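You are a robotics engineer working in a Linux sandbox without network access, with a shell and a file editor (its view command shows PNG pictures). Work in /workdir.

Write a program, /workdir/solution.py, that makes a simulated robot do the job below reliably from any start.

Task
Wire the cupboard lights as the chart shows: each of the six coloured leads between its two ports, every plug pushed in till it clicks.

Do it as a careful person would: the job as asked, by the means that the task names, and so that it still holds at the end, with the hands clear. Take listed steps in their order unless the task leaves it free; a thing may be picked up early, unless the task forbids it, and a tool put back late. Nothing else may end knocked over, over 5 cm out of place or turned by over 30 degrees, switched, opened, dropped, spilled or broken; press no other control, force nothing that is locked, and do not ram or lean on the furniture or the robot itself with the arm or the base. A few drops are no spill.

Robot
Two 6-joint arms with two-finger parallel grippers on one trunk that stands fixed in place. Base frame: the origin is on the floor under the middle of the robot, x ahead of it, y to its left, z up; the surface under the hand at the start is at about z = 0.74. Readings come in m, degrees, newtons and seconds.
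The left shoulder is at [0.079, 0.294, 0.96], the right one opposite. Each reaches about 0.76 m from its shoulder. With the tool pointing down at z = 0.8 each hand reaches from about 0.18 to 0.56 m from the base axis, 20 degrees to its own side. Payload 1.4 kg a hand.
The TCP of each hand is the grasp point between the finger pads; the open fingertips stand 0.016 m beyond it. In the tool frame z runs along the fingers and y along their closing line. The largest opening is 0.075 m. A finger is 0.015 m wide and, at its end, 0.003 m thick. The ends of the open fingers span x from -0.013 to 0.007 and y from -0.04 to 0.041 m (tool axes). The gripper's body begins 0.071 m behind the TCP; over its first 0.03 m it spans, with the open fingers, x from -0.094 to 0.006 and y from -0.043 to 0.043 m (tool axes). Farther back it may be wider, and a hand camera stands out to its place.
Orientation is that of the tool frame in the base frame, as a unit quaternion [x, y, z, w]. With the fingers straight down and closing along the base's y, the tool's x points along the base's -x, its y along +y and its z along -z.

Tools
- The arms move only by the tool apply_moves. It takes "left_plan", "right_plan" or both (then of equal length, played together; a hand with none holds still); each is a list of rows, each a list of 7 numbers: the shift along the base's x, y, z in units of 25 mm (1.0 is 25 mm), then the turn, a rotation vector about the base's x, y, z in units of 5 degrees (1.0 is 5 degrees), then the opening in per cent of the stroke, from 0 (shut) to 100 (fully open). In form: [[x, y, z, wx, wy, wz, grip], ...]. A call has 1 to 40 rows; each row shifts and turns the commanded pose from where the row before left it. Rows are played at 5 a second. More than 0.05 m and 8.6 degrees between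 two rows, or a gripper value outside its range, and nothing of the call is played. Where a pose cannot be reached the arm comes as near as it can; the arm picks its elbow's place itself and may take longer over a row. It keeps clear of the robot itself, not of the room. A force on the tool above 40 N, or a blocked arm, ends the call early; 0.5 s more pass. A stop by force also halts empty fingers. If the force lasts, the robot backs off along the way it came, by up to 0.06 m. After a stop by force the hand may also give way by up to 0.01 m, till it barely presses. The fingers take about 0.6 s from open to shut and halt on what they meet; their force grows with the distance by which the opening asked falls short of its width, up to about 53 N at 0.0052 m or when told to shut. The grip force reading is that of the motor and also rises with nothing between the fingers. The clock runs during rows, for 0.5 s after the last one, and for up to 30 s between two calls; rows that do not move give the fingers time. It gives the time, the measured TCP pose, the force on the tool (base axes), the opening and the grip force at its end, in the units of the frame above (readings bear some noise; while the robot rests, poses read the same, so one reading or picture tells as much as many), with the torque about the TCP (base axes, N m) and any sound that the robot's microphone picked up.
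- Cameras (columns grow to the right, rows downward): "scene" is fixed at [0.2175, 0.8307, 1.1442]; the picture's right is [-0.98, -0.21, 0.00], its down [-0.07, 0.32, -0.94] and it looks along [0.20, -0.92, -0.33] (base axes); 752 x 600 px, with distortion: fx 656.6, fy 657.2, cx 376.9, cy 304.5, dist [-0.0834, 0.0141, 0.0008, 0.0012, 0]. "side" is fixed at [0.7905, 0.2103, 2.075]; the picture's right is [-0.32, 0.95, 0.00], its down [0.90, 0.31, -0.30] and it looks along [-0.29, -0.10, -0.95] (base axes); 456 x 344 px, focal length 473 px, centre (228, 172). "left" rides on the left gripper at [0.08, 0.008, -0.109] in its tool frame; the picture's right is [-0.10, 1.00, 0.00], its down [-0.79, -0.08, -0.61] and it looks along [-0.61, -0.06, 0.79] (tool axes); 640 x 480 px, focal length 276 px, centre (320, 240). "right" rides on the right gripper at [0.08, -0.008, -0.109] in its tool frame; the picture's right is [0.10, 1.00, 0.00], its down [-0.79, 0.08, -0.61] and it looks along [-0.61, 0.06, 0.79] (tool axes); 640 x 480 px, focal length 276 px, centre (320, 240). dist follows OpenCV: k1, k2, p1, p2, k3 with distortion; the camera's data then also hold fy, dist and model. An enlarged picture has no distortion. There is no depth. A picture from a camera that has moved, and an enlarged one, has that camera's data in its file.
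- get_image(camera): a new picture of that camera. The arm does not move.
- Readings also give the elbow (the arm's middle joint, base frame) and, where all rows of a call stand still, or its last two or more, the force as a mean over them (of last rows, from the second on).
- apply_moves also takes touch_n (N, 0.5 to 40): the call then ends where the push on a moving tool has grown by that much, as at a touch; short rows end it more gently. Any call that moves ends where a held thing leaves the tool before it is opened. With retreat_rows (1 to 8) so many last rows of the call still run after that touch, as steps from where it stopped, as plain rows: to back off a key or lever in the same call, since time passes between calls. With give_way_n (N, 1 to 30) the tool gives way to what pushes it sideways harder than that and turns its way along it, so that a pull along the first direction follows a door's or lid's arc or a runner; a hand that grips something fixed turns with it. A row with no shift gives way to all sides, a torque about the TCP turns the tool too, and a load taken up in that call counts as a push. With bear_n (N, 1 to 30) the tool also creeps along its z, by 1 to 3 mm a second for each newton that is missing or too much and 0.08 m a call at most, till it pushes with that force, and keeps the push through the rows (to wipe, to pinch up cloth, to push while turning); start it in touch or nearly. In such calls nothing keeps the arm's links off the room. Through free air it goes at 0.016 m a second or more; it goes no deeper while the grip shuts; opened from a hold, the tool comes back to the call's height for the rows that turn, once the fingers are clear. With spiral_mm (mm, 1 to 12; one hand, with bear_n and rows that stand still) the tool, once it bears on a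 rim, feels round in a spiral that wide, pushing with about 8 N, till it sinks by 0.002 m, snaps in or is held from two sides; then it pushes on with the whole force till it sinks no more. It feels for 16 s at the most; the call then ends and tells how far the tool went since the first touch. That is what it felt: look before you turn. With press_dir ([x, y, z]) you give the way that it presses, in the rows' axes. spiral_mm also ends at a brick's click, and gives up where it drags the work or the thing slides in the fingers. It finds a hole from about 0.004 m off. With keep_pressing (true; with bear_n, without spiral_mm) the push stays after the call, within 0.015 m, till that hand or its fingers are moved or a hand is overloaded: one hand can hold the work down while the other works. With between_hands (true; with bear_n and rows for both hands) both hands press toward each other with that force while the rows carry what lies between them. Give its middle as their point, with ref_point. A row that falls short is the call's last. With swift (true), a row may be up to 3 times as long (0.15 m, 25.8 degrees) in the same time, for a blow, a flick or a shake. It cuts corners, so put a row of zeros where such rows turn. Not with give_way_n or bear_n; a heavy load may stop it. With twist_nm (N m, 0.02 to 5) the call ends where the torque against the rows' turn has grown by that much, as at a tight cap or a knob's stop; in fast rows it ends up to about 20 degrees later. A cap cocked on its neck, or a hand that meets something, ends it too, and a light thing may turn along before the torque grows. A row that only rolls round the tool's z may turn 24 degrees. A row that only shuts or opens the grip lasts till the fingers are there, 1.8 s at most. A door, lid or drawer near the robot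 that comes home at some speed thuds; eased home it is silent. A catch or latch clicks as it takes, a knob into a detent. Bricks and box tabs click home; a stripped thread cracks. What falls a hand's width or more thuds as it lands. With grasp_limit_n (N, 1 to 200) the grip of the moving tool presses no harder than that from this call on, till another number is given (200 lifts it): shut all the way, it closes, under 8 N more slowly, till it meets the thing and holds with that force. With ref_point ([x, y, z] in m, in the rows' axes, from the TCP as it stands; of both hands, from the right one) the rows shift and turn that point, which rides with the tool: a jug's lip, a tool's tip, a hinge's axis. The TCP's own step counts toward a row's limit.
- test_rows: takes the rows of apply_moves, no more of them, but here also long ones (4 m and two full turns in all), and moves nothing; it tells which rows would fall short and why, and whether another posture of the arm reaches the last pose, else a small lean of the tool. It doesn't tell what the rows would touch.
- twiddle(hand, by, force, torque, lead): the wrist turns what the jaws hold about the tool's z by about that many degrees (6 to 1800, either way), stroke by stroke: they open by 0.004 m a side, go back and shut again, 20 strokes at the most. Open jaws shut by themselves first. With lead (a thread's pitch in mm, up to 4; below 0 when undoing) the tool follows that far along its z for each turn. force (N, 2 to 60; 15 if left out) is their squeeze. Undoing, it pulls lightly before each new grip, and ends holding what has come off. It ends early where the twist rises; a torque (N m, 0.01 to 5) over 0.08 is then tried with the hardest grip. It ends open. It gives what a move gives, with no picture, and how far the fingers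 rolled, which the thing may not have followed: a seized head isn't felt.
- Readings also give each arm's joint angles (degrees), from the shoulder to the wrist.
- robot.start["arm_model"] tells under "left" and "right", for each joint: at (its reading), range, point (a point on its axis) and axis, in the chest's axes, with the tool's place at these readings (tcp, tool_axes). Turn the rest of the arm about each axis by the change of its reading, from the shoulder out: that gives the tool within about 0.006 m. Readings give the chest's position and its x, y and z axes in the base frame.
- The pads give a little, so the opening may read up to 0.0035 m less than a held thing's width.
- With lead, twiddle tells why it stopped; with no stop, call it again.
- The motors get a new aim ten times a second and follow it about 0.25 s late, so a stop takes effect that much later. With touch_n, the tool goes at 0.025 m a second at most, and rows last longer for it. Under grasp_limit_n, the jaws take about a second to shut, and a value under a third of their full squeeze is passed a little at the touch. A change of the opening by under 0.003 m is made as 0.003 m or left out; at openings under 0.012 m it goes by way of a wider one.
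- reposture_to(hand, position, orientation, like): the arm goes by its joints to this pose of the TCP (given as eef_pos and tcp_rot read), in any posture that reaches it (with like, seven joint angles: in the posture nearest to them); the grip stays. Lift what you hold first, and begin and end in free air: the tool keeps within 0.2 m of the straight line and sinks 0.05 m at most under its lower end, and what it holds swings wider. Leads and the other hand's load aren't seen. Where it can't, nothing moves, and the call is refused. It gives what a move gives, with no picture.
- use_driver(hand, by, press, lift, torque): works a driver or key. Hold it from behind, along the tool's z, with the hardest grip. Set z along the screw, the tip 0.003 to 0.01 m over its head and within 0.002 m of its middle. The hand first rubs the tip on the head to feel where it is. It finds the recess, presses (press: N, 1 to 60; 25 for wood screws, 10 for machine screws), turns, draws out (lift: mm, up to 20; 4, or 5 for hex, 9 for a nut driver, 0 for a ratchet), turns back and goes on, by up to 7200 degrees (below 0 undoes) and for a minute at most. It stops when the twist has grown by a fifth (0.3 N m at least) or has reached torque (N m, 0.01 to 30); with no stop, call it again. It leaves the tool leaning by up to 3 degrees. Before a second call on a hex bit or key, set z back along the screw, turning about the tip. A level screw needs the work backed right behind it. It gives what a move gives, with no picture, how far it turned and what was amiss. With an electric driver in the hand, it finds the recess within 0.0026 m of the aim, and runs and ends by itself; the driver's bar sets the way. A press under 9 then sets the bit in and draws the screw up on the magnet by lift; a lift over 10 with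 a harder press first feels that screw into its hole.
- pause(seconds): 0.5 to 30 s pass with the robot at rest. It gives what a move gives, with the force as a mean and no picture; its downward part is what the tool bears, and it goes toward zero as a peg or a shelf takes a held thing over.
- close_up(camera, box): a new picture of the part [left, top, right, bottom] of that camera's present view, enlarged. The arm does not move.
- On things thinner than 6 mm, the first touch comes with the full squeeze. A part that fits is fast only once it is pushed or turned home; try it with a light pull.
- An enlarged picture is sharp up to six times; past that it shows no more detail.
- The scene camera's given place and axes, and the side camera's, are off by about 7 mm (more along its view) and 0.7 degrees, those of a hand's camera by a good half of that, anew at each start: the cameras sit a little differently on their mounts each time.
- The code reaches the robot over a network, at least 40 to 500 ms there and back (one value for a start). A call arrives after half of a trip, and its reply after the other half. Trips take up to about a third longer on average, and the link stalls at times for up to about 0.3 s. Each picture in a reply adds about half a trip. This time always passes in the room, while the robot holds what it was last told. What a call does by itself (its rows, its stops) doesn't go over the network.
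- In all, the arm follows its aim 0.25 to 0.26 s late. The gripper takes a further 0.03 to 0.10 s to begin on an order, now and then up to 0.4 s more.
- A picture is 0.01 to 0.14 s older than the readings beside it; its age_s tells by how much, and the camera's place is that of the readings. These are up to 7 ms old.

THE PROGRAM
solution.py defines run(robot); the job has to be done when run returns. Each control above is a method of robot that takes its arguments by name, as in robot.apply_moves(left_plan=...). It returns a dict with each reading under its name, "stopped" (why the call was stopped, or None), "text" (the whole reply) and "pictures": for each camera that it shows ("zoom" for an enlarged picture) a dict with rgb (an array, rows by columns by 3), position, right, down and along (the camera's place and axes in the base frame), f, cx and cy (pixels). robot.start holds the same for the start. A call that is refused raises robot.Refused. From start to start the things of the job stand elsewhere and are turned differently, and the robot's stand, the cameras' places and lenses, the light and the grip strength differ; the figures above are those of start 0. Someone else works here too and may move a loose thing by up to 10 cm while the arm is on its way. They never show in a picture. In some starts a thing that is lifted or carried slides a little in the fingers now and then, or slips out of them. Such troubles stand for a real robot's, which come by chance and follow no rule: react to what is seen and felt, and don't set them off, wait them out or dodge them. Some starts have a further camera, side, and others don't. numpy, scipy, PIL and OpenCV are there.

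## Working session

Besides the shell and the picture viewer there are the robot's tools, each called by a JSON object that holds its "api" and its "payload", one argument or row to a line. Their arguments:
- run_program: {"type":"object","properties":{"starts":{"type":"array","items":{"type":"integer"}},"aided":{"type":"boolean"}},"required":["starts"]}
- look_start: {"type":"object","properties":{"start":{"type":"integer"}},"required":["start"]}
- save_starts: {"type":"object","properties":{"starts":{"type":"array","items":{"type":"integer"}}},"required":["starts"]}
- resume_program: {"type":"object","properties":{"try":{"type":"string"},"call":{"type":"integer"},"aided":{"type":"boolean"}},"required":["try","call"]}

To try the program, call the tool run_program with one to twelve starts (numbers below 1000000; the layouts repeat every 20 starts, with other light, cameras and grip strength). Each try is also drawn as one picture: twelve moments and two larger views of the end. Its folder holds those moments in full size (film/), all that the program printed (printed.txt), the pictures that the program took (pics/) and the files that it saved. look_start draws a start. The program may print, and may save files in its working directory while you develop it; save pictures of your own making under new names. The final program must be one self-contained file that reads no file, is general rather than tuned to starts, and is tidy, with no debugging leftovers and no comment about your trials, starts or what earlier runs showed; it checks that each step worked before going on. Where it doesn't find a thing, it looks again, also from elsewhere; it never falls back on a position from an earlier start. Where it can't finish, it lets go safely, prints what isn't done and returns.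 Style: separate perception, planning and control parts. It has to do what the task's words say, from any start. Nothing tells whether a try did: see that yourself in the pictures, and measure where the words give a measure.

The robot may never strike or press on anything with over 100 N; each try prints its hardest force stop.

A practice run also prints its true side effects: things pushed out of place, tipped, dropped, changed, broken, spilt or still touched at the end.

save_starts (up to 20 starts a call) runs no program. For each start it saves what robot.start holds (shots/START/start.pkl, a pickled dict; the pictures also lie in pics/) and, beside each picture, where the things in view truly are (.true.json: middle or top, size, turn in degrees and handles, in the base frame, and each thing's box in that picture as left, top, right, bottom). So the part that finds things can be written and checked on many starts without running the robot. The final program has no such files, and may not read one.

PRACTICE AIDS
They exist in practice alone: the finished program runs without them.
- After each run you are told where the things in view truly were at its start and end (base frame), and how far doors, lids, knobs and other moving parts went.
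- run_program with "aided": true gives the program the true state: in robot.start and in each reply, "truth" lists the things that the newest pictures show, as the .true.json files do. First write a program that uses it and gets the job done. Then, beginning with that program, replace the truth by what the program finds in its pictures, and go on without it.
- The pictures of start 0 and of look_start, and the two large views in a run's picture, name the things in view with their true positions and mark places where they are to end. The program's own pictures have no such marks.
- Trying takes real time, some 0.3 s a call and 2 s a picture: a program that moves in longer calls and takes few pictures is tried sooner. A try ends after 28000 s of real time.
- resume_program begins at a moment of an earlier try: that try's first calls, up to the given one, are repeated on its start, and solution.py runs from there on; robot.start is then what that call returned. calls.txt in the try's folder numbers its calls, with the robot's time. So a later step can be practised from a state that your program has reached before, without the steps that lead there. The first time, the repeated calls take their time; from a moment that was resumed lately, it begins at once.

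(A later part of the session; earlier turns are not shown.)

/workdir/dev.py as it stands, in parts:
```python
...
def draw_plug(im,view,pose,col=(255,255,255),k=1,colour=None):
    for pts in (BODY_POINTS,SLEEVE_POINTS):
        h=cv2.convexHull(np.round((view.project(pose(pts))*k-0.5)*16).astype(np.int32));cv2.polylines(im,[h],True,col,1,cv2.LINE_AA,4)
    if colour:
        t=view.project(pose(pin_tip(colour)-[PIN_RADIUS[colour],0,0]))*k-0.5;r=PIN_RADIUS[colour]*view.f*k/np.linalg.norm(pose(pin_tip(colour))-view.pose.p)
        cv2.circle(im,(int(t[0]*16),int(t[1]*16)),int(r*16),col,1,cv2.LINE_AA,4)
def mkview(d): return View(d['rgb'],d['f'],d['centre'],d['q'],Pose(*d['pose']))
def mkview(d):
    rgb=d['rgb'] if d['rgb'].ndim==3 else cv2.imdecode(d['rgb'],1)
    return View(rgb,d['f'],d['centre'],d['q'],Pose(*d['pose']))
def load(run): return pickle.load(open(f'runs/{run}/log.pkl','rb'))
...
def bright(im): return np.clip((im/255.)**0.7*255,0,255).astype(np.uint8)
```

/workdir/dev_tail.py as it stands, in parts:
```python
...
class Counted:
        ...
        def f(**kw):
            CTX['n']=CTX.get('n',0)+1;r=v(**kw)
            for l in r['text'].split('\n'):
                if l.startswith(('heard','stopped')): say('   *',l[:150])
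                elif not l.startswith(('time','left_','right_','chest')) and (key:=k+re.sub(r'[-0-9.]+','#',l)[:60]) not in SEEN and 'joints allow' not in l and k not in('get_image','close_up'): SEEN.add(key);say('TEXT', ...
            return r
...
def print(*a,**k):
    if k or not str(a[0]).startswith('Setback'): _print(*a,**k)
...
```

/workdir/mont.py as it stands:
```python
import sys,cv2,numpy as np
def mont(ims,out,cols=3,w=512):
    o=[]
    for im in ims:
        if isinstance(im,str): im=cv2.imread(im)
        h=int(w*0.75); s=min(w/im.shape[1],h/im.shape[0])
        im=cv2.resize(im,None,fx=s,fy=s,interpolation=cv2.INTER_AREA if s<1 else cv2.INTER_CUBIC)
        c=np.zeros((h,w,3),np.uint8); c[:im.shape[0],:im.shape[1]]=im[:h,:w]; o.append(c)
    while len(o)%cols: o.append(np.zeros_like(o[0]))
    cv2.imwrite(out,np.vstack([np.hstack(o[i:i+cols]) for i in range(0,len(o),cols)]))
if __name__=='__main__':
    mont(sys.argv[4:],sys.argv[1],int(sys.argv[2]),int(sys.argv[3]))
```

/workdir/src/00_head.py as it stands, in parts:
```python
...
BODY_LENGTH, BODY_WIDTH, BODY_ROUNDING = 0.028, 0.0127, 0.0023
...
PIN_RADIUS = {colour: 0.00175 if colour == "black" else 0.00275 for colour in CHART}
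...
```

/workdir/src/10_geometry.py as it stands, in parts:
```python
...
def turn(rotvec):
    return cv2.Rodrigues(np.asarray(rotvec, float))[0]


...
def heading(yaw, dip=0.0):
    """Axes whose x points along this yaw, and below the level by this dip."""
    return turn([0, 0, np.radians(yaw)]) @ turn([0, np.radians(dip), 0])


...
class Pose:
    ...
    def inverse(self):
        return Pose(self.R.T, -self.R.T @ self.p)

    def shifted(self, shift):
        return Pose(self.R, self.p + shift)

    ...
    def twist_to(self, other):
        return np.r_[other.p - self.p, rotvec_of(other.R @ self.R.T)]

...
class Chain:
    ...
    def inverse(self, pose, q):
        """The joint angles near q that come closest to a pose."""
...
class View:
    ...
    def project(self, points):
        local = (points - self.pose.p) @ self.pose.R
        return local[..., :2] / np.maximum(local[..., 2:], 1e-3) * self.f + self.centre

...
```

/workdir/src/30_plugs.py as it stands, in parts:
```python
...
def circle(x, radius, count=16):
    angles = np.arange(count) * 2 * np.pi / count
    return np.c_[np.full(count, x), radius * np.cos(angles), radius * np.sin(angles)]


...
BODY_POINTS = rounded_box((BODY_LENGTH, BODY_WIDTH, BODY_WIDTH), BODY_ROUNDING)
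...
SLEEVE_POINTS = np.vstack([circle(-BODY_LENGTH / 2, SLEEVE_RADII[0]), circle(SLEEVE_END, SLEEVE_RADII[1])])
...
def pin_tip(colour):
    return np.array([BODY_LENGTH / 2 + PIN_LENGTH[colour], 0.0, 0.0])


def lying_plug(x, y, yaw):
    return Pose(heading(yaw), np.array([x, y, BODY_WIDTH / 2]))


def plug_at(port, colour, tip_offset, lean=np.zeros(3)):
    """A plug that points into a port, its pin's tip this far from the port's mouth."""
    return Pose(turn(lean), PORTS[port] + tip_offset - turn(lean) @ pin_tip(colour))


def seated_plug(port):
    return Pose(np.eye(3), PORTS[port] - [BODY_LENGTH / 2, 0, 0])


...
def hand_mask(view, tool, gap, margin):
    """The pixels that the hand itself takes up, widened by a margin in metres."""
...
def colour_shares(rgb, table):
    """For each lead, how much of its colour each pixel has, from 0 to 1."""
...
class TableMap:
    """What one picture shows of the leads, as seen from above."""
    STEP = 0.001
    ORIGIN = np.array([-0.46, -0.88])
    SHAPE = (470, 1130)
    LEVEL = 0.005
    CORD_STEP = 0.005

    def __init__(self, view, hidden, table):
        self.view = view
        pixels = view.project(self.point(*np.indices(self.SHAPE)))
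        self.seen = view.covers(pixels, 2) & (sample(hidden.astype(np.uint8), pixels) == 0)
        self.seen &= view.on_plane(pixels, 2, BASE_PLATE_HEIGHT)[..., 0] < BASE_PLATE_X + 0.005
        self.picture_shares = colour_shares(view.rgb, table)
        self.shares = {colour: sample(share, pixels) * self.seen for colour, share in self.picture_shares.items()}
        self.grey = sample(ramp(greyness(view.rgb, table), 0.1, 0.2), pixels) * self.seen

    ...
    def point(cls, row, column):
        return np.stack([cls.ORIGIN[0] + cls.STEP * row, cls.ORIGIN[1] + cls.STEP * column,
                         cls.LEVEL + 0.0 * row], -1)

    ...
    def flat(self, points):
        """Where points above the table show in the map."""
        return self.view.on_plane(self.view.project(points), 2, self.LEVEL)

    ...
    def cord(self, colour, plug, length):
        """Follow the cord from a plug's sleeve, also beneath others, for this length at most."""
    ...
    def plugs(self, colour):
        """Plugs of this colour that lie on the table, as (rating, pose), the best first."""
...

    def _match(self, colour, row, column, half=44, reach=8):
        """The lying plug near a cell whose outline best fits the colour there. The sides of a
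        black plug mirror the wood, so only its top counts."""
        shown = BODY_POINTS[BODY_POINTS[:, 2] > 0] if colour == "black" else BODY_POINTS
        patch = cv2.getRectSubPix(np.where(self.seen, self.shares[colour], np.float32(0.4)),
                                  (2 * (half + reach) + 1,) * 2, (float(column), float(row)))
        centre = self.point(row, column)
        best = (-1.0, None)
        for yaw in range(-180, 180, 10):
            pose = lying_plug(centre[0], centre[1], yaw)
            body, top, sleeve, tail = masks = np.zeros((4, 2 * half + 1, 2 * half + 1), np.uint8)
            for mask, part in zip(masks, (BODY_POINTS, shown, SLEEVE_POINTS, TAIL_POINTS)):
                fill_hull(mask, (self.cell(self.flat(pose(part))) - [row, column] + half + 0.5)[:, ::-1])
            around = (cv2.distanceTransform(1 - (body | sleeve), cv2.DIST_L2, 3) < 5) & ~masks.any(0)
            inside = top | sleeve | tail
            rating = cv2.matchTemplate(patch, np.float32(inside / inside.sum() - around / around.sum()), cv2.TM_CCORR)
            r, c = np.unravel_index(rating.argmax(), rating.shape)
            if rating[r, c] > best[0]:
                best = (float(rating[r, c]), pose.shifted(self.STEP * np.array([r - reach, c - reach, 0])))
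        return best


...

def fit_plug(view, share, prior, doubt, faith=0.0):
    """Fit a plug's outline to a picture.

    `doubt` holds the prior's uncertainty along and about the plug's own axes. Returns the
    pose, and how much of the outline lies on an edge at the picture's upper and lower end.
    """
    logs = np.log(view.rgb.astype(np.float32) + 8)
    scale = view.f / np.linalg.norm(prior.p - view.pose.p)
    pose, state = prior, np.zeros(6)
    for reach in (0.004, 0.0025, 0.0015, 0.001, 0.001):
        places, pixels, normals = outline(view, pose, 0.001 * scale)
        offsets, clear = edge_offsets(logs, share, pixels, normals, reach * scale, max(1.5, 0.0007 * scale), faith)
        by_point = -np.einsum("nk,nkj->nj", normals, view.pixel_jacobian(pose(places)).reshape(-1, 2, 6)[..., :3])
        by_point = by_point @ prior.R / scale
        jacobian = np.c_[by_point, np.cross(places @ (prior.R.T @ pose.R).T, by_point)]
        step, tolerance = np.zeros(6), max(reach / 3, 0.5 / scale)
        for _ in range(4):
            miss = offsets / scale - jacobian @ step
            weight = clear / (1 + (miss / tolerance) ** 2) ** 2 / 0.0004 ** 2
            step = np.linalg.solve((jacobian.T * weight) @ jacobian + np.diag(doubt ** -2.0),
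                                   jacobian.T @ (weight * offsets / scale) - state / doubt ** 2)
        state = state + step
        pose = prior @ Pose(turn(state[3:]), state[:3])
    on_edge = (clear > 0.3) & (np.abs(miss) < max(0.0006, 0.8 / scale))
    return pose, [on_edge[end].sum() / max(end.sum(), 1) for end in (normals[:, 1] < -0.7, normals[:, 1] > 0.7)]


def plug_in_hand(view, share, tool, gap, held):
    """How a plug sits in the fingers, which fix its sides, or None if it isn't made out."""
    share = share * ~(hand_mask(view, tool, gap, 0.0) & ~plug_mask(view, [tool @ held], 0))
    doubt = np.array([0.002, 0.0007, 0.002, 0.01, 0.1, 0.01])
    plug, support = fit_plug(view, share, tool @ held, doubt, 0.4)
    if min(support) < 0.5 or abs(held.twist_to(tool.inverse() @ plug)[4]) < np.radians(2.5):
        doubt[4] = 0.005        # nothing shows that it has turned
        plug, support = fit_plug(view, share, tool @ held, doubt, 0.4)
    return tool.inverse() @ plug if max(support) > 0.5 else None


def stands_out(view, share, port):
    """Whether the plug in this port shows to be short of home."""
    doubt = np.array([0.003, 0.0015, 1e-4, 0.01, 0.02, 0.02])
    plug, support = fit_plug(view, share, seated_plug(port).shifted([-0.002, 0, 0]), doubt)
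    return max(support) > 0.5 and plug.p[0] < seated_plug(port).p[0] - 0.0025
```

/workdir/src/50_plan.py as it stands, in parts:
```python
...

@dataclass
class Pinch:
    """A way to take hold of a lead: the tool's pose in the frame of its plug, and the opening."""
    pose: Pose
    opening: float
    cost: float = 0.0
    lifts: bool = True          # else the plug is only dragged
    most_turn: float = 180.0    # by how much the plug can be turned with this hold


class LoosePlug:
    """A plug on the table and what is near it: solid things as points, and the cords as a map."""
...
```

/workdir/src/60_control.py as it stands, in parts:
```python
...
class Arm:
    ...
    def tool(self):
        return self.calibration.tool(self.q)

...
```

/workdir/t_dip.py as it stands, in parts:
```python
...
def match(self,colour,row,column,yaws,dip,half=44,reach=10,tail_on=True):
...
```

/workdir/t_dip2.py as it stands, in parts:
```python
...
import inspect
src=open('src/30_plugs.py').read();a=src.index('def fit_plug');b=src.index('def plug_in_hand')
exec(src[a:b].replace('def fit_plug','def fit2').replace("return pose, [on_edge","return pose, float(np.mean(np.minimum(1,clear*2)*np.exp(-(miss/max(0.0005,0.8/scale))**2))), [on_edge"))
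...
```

View /workdir/v/l.png

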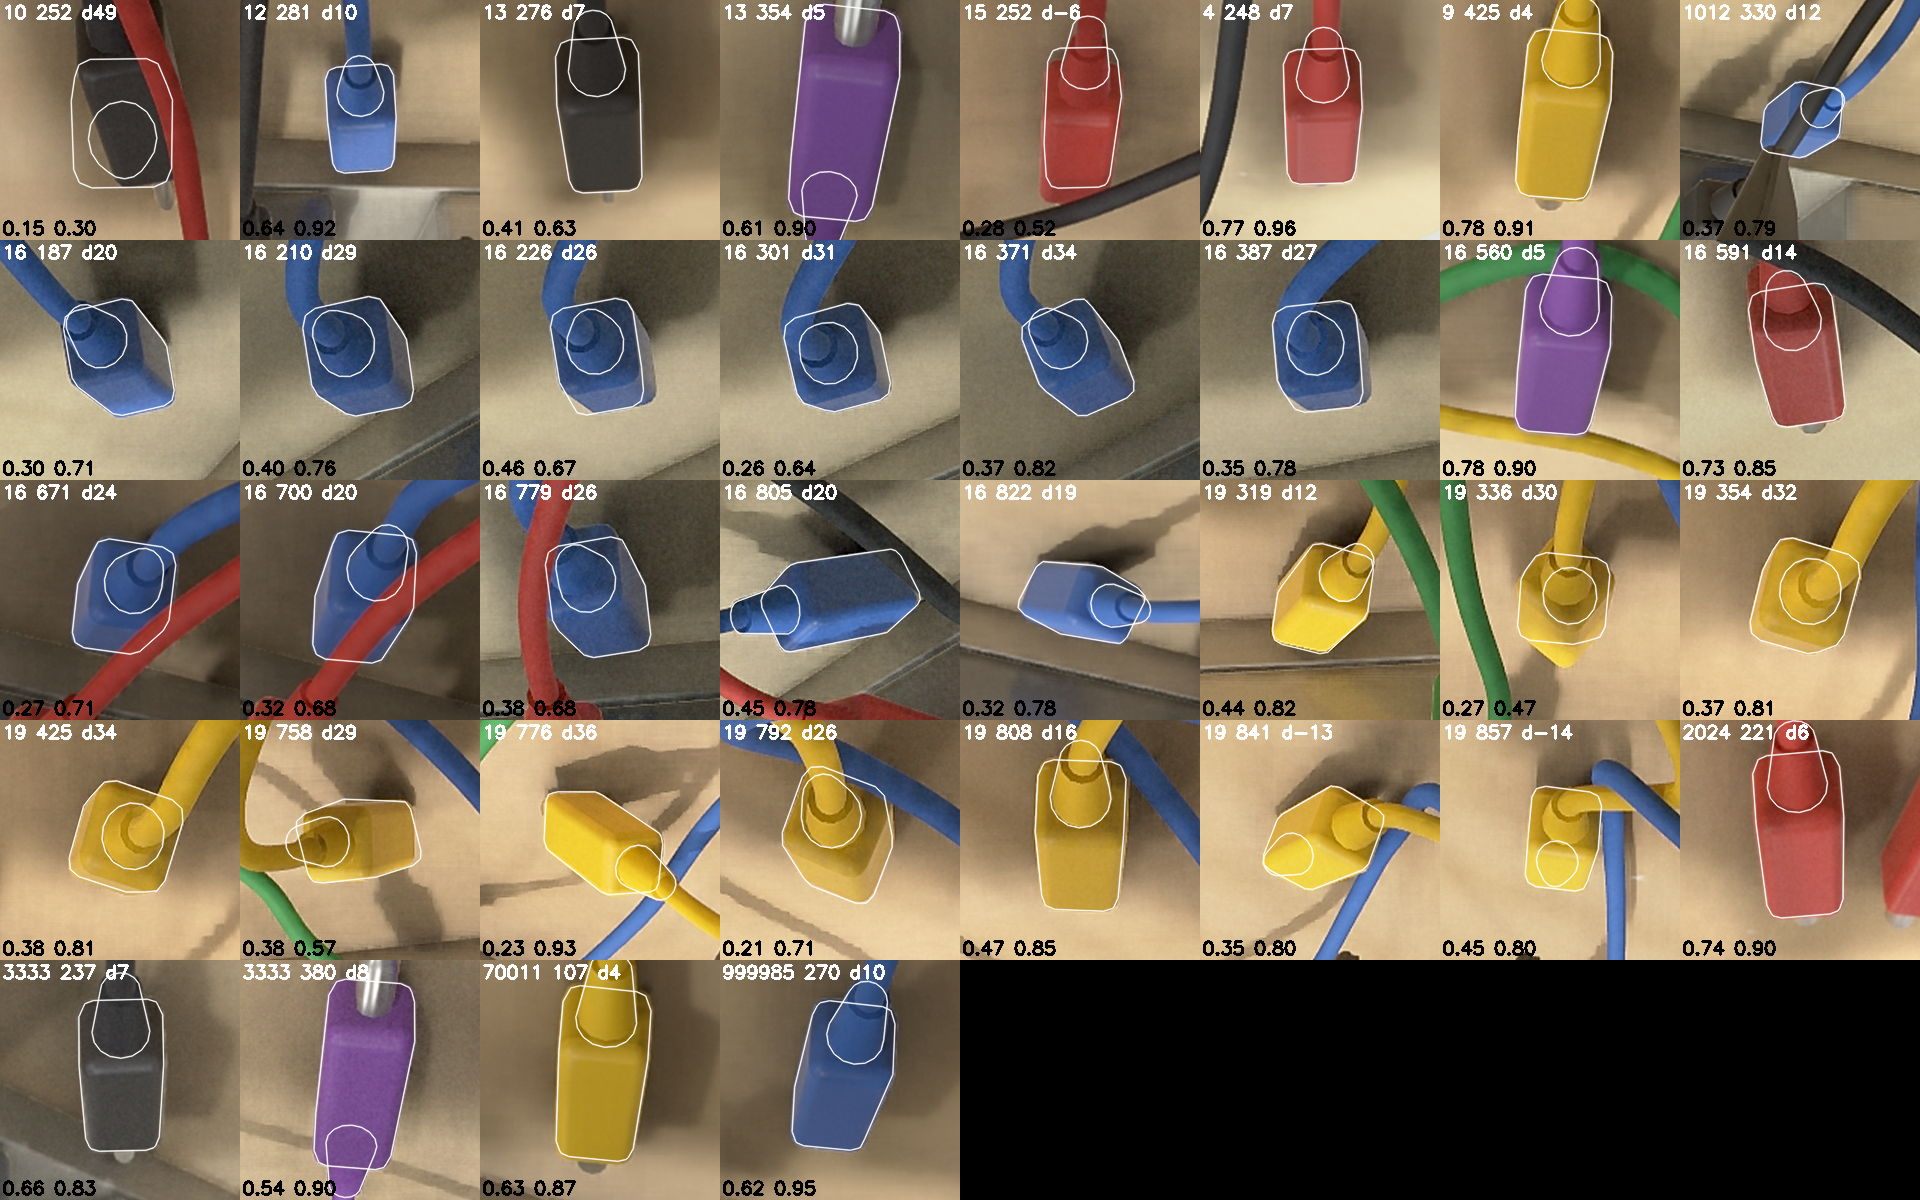

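```bash
cd /workdir && python - <<'E'
import re
p='src/30_plugs.py';s=open(p).read()
s=s.replace('''def lying_plug(x, y, yaw):
    return Pose(heading(yaw), np.array([x, y, BODY_WIDTH / 2]))
''','''def lying_plug(x, y, yaw):
    return Pose(heading(yaw), np.array([x, y, BODY_WIDTH / 2]))


@functools.lru_cache
def plug_hull(colour):
    return np.vstack([BODY_POINTS, SLEEVE_POINTS, circle(pin_tip(colour)[0], PIN_RADIUS[colour])])
''')
s=s.replace('''    LEVEL = 0.005
    CORD_STEP = 0.005
''','''    LEVEL = 0.005
    CORD_STEP = 0.005
    LEVEL_TURNS = [heading(yaw) for yaw in range(-180, 180, 10)]
''')
s=s.replace('''    def _match(self, colour, row, column, half=44, reach=8):
        """The lying plug near a cell whose outline best fits the colour there. The sides of a
        black plug mirror the wood, so only its top counts."""''','''    def level_fit(self, colour, match):
        doubt = np.array([0.003, 0.003, 1e-4, 0.01, 0.01, 0.15])
        return fit_plug(self.view, self.picture_shares[colour], match, doubt)

    def propped_fit(self, colour, match, yaw):
        """The best fit near a match of a plug that points about this way, but is tilted: its cord
        or its nose may rest on another cord."""
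        cell, doubt, fits = np.round(self.cell(self.flat(match.p))), np.array([0.003, 0.003, 0.003, 0.15, 0.12, 0.15]), []
        for dip, roll in ((-10, 0), (6, 0), (14, 0), *itertools.product((22, 32, 42), (-30, 0, 30))):
            turns = [heading(yaw + aside, dip) @ turn([np.radians(roll), 0, 0]) for aside in range(-40, 41, 8)]
            fits.append(fit_plug(self.view, self.picture_shares[colour], self._match(colour, *cell, turns)[1], doubt))
        best = max(fits, key=lambda fit: fit.support)
        best.pose = self._on_table(colour, best.pose)
        return best

    def _on_table(self, colour, plug):
        """A plug, moved along the line of sight till it just touches the table."""
        sight = plug.p - self.view.pose.p
        return plug.shifted(-sight * plug(plug_hull(colour))[:, 2].min() / sight[2])

    def _match(self, colour, row, column, turns=LEVEL_TURNS, half=44, reach=8):
        """The lying plug near a cell whose outline best fits the colour there. The sides of a
        black plug mirror the wood, so only its top counts."""''')
s=s.replace('''        centre = self.point(row, column)
        best = (-1.0, None)
        for yaw in range(-180, 180, 10):
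            pose = lying_plug(centre[0], centre[1], yaw)
''','''        best = (-1.0, None)
        for axes in turns:
            pose = self._on_table(colour, Pose(axes, self.point(row, column)))
''')
s=s.replace('''def fit_plug(view, share, prior, doubt, faith=0.0):
    """Fit a plug's outline to a picture.

    `doubt` holds the prior's uncertainty along and about the plug's own axes. Returns the
    pose, and how much of the outline lies on an edge at the picture's upper and lower end.
    """''','''@dataclass
class Fit:
    """A plug's pose, and how much of its outline lies on edges in the picture."""
    pose: Pose
    support: float
    end_supports: list      # at the outline's upper and lower end


def fit_plug(view, share, prior, doubt, faith=0.0):
    """Fit a plug's outline to a picture. `doubt` holds the prior's uncertainty along and about
    the plug's own axes."""''')
s=s.replace('''    return pose, [on_edge[end].sum() / max(end.sum(), 1) for end in (normals[:, 1] < -0.7, normals[:, 1] > 0.7)]
''','''    support = np.mean(np.minimum(2 * clear, 1) * np.exp(-(miss / max(0.0005, 0.8 / scale)) ** 2))
    ends = normals[:, 1] < -0.7, normals[:, 1] > 0.7
    return Fit(pose, support, [on_edge[end].sum() / max(end.sum(), 1) for end in ends])
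''')
s=s.replace('''    plug, support = fit_plug(view, share, tool @ held, doubt, 0.4)
    if min(support) < 0.5 or abs(held.twist_to(tool.inverse() @ plug)[4]) < np.radians(2.5):
        doubt[4] = 0.005        # nothing shows that it has turned
        plug, support = fit_plug(view, share, tool @ held, doubt, 0.4)
    return tool.inverse() @ plug if max(support) > 0.5 else None
''','''    fit = fit_plug(view, share, tool @ held, doubt, 0.4)
    if min(fit.end_supports) < 0.5 or abs(held.twist_to(tool.inverse() @ fit.pose)[4]) < np.radians(2.5):
        doubt[4] = 0.005        # nothing shows that it has turned
        fit = fit_plug(view, share, tool @ held, doubt, 0.4)
    return tool.inverse() @ fit.pose if max(fit.end_supports) > 0.5 else None
''')
s=s.replace('''    plug, support = fit_plug(view, share, seated_plug(port).shifted([-0.002, 0, 0]), doubt)
    return max(support) > 0.5 and plug.p[0] < seated_plug(port).p[0] - 0.0025
''','''    fit = fit_plug(view, share, seated_plug(port).shifted([-0.002, 0, 0]), doubt)
    return max(fit.end_supports) > 0.5 and fit.pose.p[0] < seated_plug(port).p[0] - 0.0025
''')
open(p,'w').write(s)
E
cat > t_dip4.py <<'E'
from dev import *
from multiprocessing import Pool
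def dip_of(p): return -np.degrees(np.arcsin(p.R[2,0]))
def roll_of(p): return np.degrees(np.arctan2(p.R[2,1],p.R[2,2]))
def one(run):
    out=[];top=None;tops=[]
    for r in load(run):
        if r['tag']=='over': tops=[]
        if r['tag']=='fit' and r['stage']=='top': tops.append(Pose(*r['plug']))
        if r['tag'] in('fit','lost') and r['stage']=='hover' and r.get('v') is not None and tops:
            v=mkview(r['v']);tool=Pose(*r['tool']);t=TableMap(v,hand_mask(v,tool,r['gap'],0.003),r['table']);c=r['colour']
            g=min(tops,key=lambda p:np.linalg.norm(p.p-r['plug'][1]));tops=[]
            ms=[(a,b) for a,b in t.plugs(c) if np.linalg.norm(b.p-g.p)<0.02 and a>0.3]
            if not ms: out.append(dict(run=run,n=r['n'],colour=c,none=True));continue
            a,m=min(ms,key=lambda m:np.linalg.norm(m[1].p-g.p))
            t0=time.time();f=t.level_fit(c,m);p=t.propped_fit(c,m,g.yaw)
            out.append(dict(run=run,n=r['n'],colour=c,rating=a,top=(g.R,g.p),flat=(f.pose.R,f.pose.p),fs=f.support,prop=(p.pose.R,p.pose.p),ps=p.support,t=time.time()-t0))
    return out
if __name__=='__main__':
    runs=[p.split('/')[1] for p in sorted(glob.glob('runs/01[678]_*/log.pkl'))]
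    with Pool(2) as P: R=sum(P.map(one,runs),[])
    pickle.dump(R,open('v/dips4.pkl','wb'));print(len(R),np.mean([x.get('t',0) for x in R]))
    for x in R:
        if 'none' in x: print(x);continue
        p=Pose(*x['prop']);f=Pose(*x['flat']);g=Pose(*x['top'])
        if x['ps']-x['fs']>0.08 and (abs(dip_of(p))>5 or x['fs']<0.45): print(x['run'],x['n'],x['colour'],'rate %.2f flat %.2f prop %.2f dip %.0f roll %.0f  yaw top %.0f flat %.0f prop %.0f'%(x['rating'],x['fs'],x['ps'],dip_of(p),roll_of(p),g.yaw,f.yaw,p.yaw),((p.p-g.p)*1e3).round())
E
time python t_dip4.py
```

```text
485 0.27810060265137976
{'run': '016_start0', 'n': 506, 'colour': 'black', 'none': True}
{'run': '016_start0', 'n': 519, 'colour': 'black', 'none': True}
016_start0 695 blue rate 0.88 flat 0.69 prop 0.93 dip 5 roll 0  yaw top -20 flat -19 prop -19 [1. 3. 1.]
016_start11 357 black rate 0.81 flat 0.64 prop 0.77 dip 25 roll 4  yaw top 39 flat 29 prop 31 [ 3. -5.  7.]
{'run': '016_start11', 'n': 761, 'colour': 'black', 'none': True}
{'run': '016_start11', 'n': 766, 'colour': 'black', 'none': True}
{'run': '016_start11', 'n': 771, 'colour': 'black', 'none': True}
016_start11 823 black rate 0.76 flat 0.40 prop 0.55 dip 12 roll 9  yaw top -81 flat -77 prop -74 [-1. -0.  3.]
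{'run': '016_start5', 'n': 441, 'colour': 'black', 'none': True}
{'run': '016_start5', 'n': 448, 'colour': 'black', 'none': True}
{'run': '016_start5', 'n': 466, 'colour': 'black', 'none': True}
016_start5 472 black rate 0.32 flat 0.20 prop 0.40 dip 24 roll 42  yaw top 90 flat -103 prop 81 [1. 1. 7.]
{'run': '016_start5', 'n': 479, 'colour': 'black', 'none': True}
{'run': '016_start5', 'n': 653, 'colour': 'black', 'none': True}
{'run': '016_start5', 'n': 684, 'colour': 'black', 'none': True}
016_start5 690 black rate 0.46 flat 0.22 prop 0.39 dip 22 roll -9  yaw top 43 flat -118 prop 49 [-11. -15.   6.]
016_start5 719 black rate 0.44 flat 0.21 prop 0.35 dip 24 roll -20  yaw top 28 flat -139 prop 35 [-2. -2.  6.]
016_start8 419 red rate 0.89 flat 0.77 prop 0.90 dip 5 roll 1  yaw top 42 flat 40 prop 40 [-2. -2.  1.]
017_start10 252 black rate 0.55 flat 0.26 prop 0.37 dip 20 roll -18  yaw top 8 flat 11 prop 12 [-8. -3.  5.]
017_start12 76 black rate 0.79 flat 0.62 prop 0.74 dip 6 roll -3  yaw top -21 flat -23 prop -22 [-2.  2.  1.]
017_start12 281 blue rate 0.79 flat 0.58 prop 0.92 dip 10 roll -0  yaw top 12 flat 10 prop 10 [-1.  1.  2.]
017_start13 261 black rate 0.79 flat 0.67 prop 0.75 dip 7 roll 2  yaw top 45 flat 39 prop 39 [-2. -3.  1.]
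017_start13 276 black rate 0.75 flat 0.41 prop 0.61 dip 18 roll -2  yaw top 21 flat 16 prop 17 [-2. -2.  4.]
{'run': '017_start15', 'n': 252, 'colour': 'red', 'none': True}
017_start4 248 red rate 0.77 flat 0.77 prop 0.97 dip 6 roll 0  yaw top 47 flat 45 prop 45 [-3. -3.  1.]
017_start9 196 black rate 0.71 flat 0.56 prop 0.67 dip 26 roll -1  yaw top 8 flat 6 prop 7 [-4. -3.  7.]
018_start1012 78 black rate 0.76 flat 0.51 prop 0.74 dip 5 roll -5  yaw top -21 flat -23 prop -22 [-6.  4.  1.]
018_start1012 330 blue rate 0.49 flat 0.34 prop 0.79 dip 12 roll 3  yaw top 9 flat 4 prop 8 [-0.  1.  3.]
018_start16 187 blue rate 0.69 flat 0.30 prop 0.71 dip 18 roll -1  yaw top -63 flat -40 prop -51 [-3. -3.  4.]
018_start16 210 blue rate 0.67 flat 0.40 prop 0.76 dip 29 roll -1  yaw top -37 flat -29 prop -27 [-4.  5.  8.]
018_start16 226 blue rate 0.65 flat 0.46 prop 0.73 dip 27 roll -3  yaw top -34 flat -31 prop -27 [-4.  3.  7.]
018_start16 301 blue rate 0.63 flat 0.25 prop 0.64 dip 42 roll -11  yaw top -33 flat -41 prop -36 [-11.   7.  12.]
018_start16 371 blue rate 0.62 flat 0.23 prop 0.83 dip 34 roll -10  yaw top -31 flat -11 prop -19 [-3.  1.  9.]
018_start16 387 blue rate 0.62 flat 0.30 prop 0.78 dip 27 roll -1  yaw top -13 flat 171 prop -12 [-5.  1.  7.]
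018_start16 591 red rate 0.77 flat 0.73 prop 0.85 dip 13 roll -3  yaw top -27 flat -28 prop -28 [-3.  1.  3.]
018_start16 671 blue rate 0.63 flat 0.27 prop 0.71 dip 24 roll 1  yaw top 16 flat -17 prop 13 [-2.  3.  6.]
018_start16 700 blue rate 0.49 flat 0.32 prop 0.71 dip 22 roll 1  yaw top 15 flat 1 prop 12 [-3.  2.  5.]
018_start16 720 blue rate 0.47 flat 0.32 prop 0.70 dip 22 roll 1  yaw top 13 flat 1 prop 12 [-2.  4.  5.]
018_start16 740 blue rate 0.49 flat 0.33 prop 0.71 dip 22 roll 2  yaw top 14 flat 0 prop 12 [-2.  3.  5.]
018_start16 760 blue rate 0.54 flat 0.17 prop 0.61 dip 20 roll -0  yaw top 14 flat -19 prop 11 [0. 4. 4.]
018_start16 779 blue rate 0.57 flat 0.38 prop 0.54 dip -17 roll -5  yaw top 179 flat 17 prop -170 [-2.  0.  4.]
{'run': '018_start16', 'n': 805, 'colour': 'blue', 'none': True}
018_start16 822 blue rate 0.73 flat 0.32 prop 0.87 dip 19 roll 4  yaw top -29 flat -61 prop -22 [-2. -1.  4.]
018_start19 319 yellow rate 0.68 flat 0.44 prop 0.87 dip 14 roll 1  yaw top -35 flat -36 prop -31 [-3. -1.  3.]
018_start19 336 yellow rate 0.70 flat 0.25 prop 0.92 dip 16 roll 37  yaw top 7 flat -0 prop 8 [-3. -0.  4.]
018_start19 354 yellow rate 0.70 flat 0.34 prop 0.83 dip 32 roll 9  yaw top 28 flat 8 prop 26 [-5. -1.  9.]
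018_start19 425 yellow rate 0.68 flat 0.38 prop 0.78 dip 36 roll 12  yaw top 24 flat 1 prop 21 [-6. -4. 10.]
018_start19 493 yellow rate 0.69 flat 0.28 prop 0.76 dip 34 roll 9  yaw top 21 flat -0 prop 18 [-6. -3.  9.]
018_start19 563 yellow rate 0.70 flat 0.31 prop 0.80 dip 33 roll 12  yaw top 19 flat 0 prop 17 [-5. -1.  9.]
018_start19 688 yellow rate 0.68 flat 0.36 prop 0.77 dip 32 roll 9  yaw top 21 flat -1 prop 15 [-4. -2.  9.]
018_start19 758 yellow rate 0.62 flat 0.38 prop 0.93 dip 33 roll 11  yaw top 13 flat 84 prop 12 [-5.  1.  9.]
{'run': '018_start19', 'n': 776, 'colour': 'yellow', 'none': True}
018_start19 792 yellow rate 0.58 flat 0.25 prop 0.74 dip 29 roll 23  yaw top -21 flat 10 prop -10 [-2.  0.  8.]
018_start19 808 yellow rate 0.76 flat 0.45 prop 0.89 dip 17 roll 0  yaw top -16 flat -11 prop -11 [-2.  1.  3.]
018_start19 825 yellow rate 0.75 flat 0.47 prop 0.93 dip 17 roll -0  yaw top -21 flat -17 prop -17 [-2.  1.  3.]
018_start19 841 yellow rate 0.68 flat 0.36 prop 0.92 dip 14 roll 8  yaw top 14 flat 6 prop 19 [-3.  2.  3.]
018_start19 857 yellow rate 0.69 flat 0.45 prop 0.89 dip 15 roll 0  yaw top 22 flat -159 prop 21 [-1.  0.  3.]
018_start19 873 yellow rate 0.76 flat 0.29 prop 0.89 dip -0 roll 23  yaw top 29 flat 32 prop 29 [-1.  0.  1.]
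018_start19 889 yellow rate 0.79 flat 0.55 prop 0.63 dip 14 roll 21  yaw top 29 flat 30 prop 31 [1. 2. 4.]
018_start2024 78 black rate 0.79 flat 0.48 prop 0.64 dip 27 roll 0  yaw top -28 flat -27 prop -29 [-5.  4.  8.]
018_start3333 237 black rate 0.79 flat 0.66 prop 0.83 dip 7 roll 3  yaw top 45 flat 41 prop 43 [-2. -1.  2.]
018_start3333 380 purple rate 0.84 flat 0.63 prop 0.91 dip 8 roll -0  yaw top -110 flat -109 prop -108 [-1.  0.  2.]
018_start4449 161 black rate 0.75 flat 0.67 prop 0.76 dip 24 roll -3  yaw top 4 flat 4 prop 4 [-3. -1.  7.]
018_start999985 270 blue rate 0.79 flat 0.62 prop 0.96 dip 11 roll 0  yaw top 30 flat 26 prop 28 [1. 4. 2.]
real	1m58.952s
user	3m39.824s
sys	0m4.075s
```

```bash
cd /workdir && cat > t_dip5.py <<'E'
from dev import *
R=pickle.load(open('v/dips4.pkl','rb'));ims=[]
for arg in sys.argv[1:]:
    run,ns=arg.split(':');L=load(run)
    for n in map(int,ns.split(',')):
        x=[x for x in R if x['run']==run and x['n']==n][0];r=[r for r in L if r['n']==n and r.get('v') is not None][0]
        v=mkview(r['v']);c0=v.project(x['flat'][1]).astype(int);k=1.3;col=[]
        sh=colour_shares(v.rgb,r['table'])[x['colour']]
        for im,ps in((bright(bright(v.rgb[...,::-1])),[]),(np.repeat(np.uint8(sh*255)[...,None],3,2),[(x['flat'],(0,255,0)),(x['prop'],(0,0,255))])):
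            im=cv2.resize(im,None,fx=k,fy=k,interpolation=cv2.INTER_CUBIC)
            for p,cc in ps: draw_plug(im,v,Pose(*p),cc,k)
            c=(c0*k).astype(int);x0=np.clip(c[0]-120,0,im.shape[1]-240);y0=np.clip(c[1]-150,0,im.shape[0]-300);col.append(im[y0:y0+300,x0:x0+240].copy())
        cv2.putText(col[0],'%s %d'%(run[9:],n),(2,18),0,.6,(255,255,255),2);ims.append(np.vstack(col))
cv2.imwrite('v/l.png',np.hstack(ims))
E
python t_dip5.py 016_start11:357,823 017_start13:276 017_start9:196 018_start2024:78 018_start4449:161 018_start1012:78 017_start10:252
```

```text
(no output)
```

View /workdir/v/l.png

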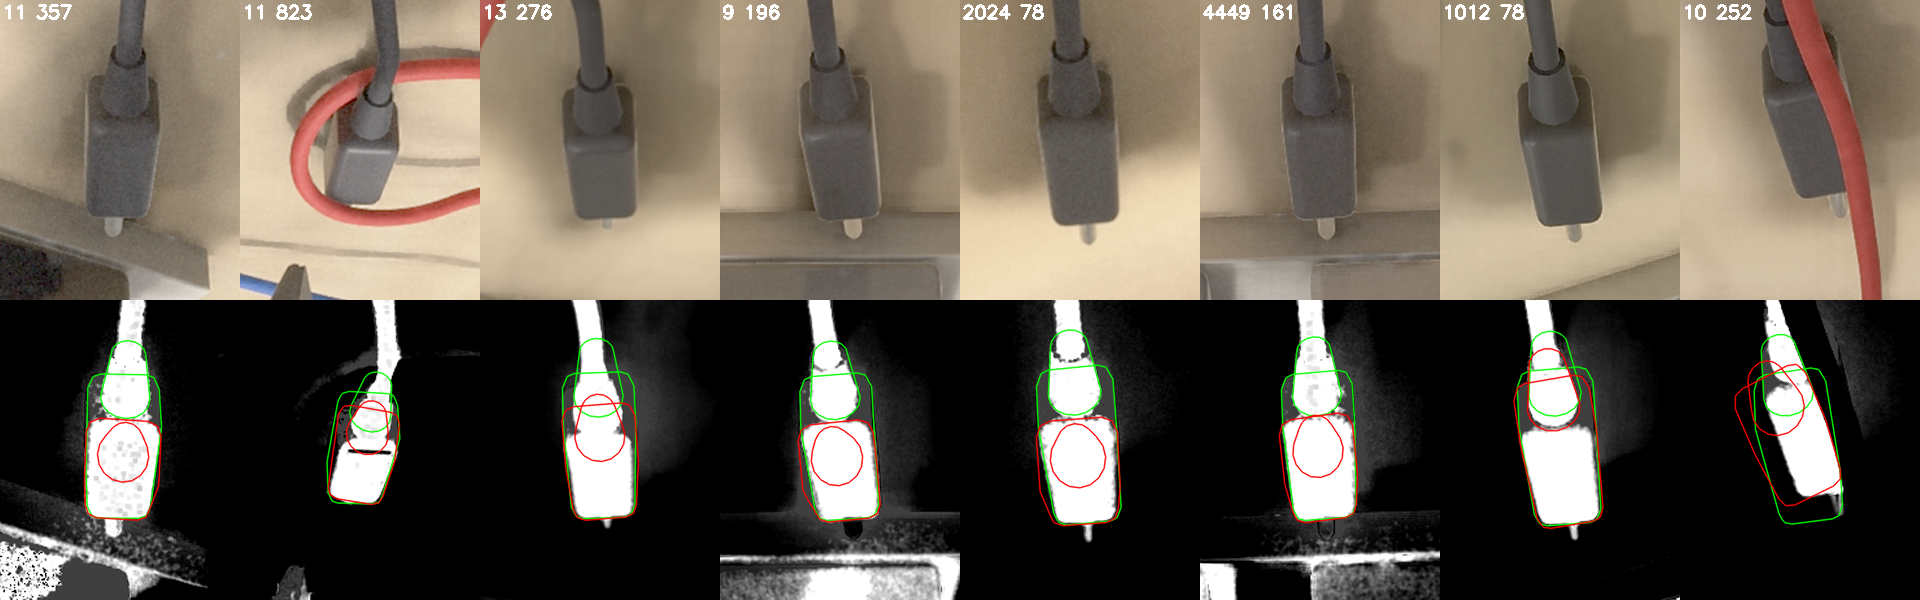

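```bash
cd /workdir && cat > t_dip6.py <<'E'
from dev import *
from multiprocessing import Pool
def dip_of(p): return -np.degrees(np.arcsin(p.R[2,0]))
R=pickle.load(open('v/dips4.pkl','rb'))
def one(run):
    out=[];xs={x['n']:x for x in R if x['run']==run and x['colour']=='black' and 'none' not in x and x['rating']>0.5}
    for r in load(run):
        if r['n'] in xs and r.get('v') is not None and r['tag']=='fit':
            x=xs[r['n']];v=mkview(r['v']);tool=Pose(*r['tool']);t=TableMap(v,hand_mask(v,tool,r['gap'],0.003),r['table']);c='black';g=Pose(*x['top'])
            a,m=min([(a,b) for a,b in t.plugs(c) if a>0.3],key=lambda m:np.linalg.norm(m[1].p-g.p));s0=t.picture_shares[c];o=[]
            for s in (s0,np.sqrt(s0),np.minimum(1,2.5*s0),np.minimum(1,4*s0)):
                t.picture_shares[c]=s;f=t.level_fit(c,m);p=t.propped_fit(c,m,g.yaw);o.append((f.support,p.support,dip_of(p.pose),*((f.pose.p-x['flat'][1])[:2]*1e3)))
            out.append((run,r['n'],np.array(o)))
    return out
if __name__=='__main__':
    with Pool(2) as P: Q=sum(P.map(one,sorted({x['run'] for x in R})),[])
    A=np.array([q[2] for q in Q]);print(len(A))
    for k in range(4):
        print(k,'flat support',np.percentile(A[:,k,0],[5,25,50,75]),'shift',A[:,k,3:].mean(0),A[:,k,3:].std(0))
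        for q in Q:
            f,p,d=q[2][k,:3]
            if p-f>0.08 and abs(d)>7: print('   ',q[0],q[1],'%.2f %.2f %.0f'%(f,p,d))
E
time python t_dip6.py
```

```text
74
0 flat support [0.4583 0.5805 0.6496 0.7274] shift [0. 0.] [0. 0.]
    016_start11 357 0.64 0.77 25
    016_start11 823 0.40 0.55 12
    017_start10 252 0.26 0.37 20
    017_start13 276 0.41 0.61 18
    017_start9 196 0.56 0.67 26
    018_start2024 78 0.48 0.64 27
    018_start4449 161 0.67 0.76 24
1 flat support [0.5082 0.6498 0.7357 0.8003] shift [0.1318 0.001 ] [0.2791 0.2264]
    016_start11 823 0.45 0.59 7
    017_start13 276 0.51 0.69 8
2 flat support [0.5679 0.7278 0.7798 0.8525] shift [ 0.1595 -0.0001] [0.3034 0.2586]
3 flat support [0.4914 0.6652 0.7686 0.8333] shift [ 0.1468 -0.0218] [0.2983 0.2583]
    016_start11 823 0.45 0.59 7
    017_start13 261 0.54 0.62 20
real	0m54.945s
user	1m42.398s
sys	0m1.570s
```

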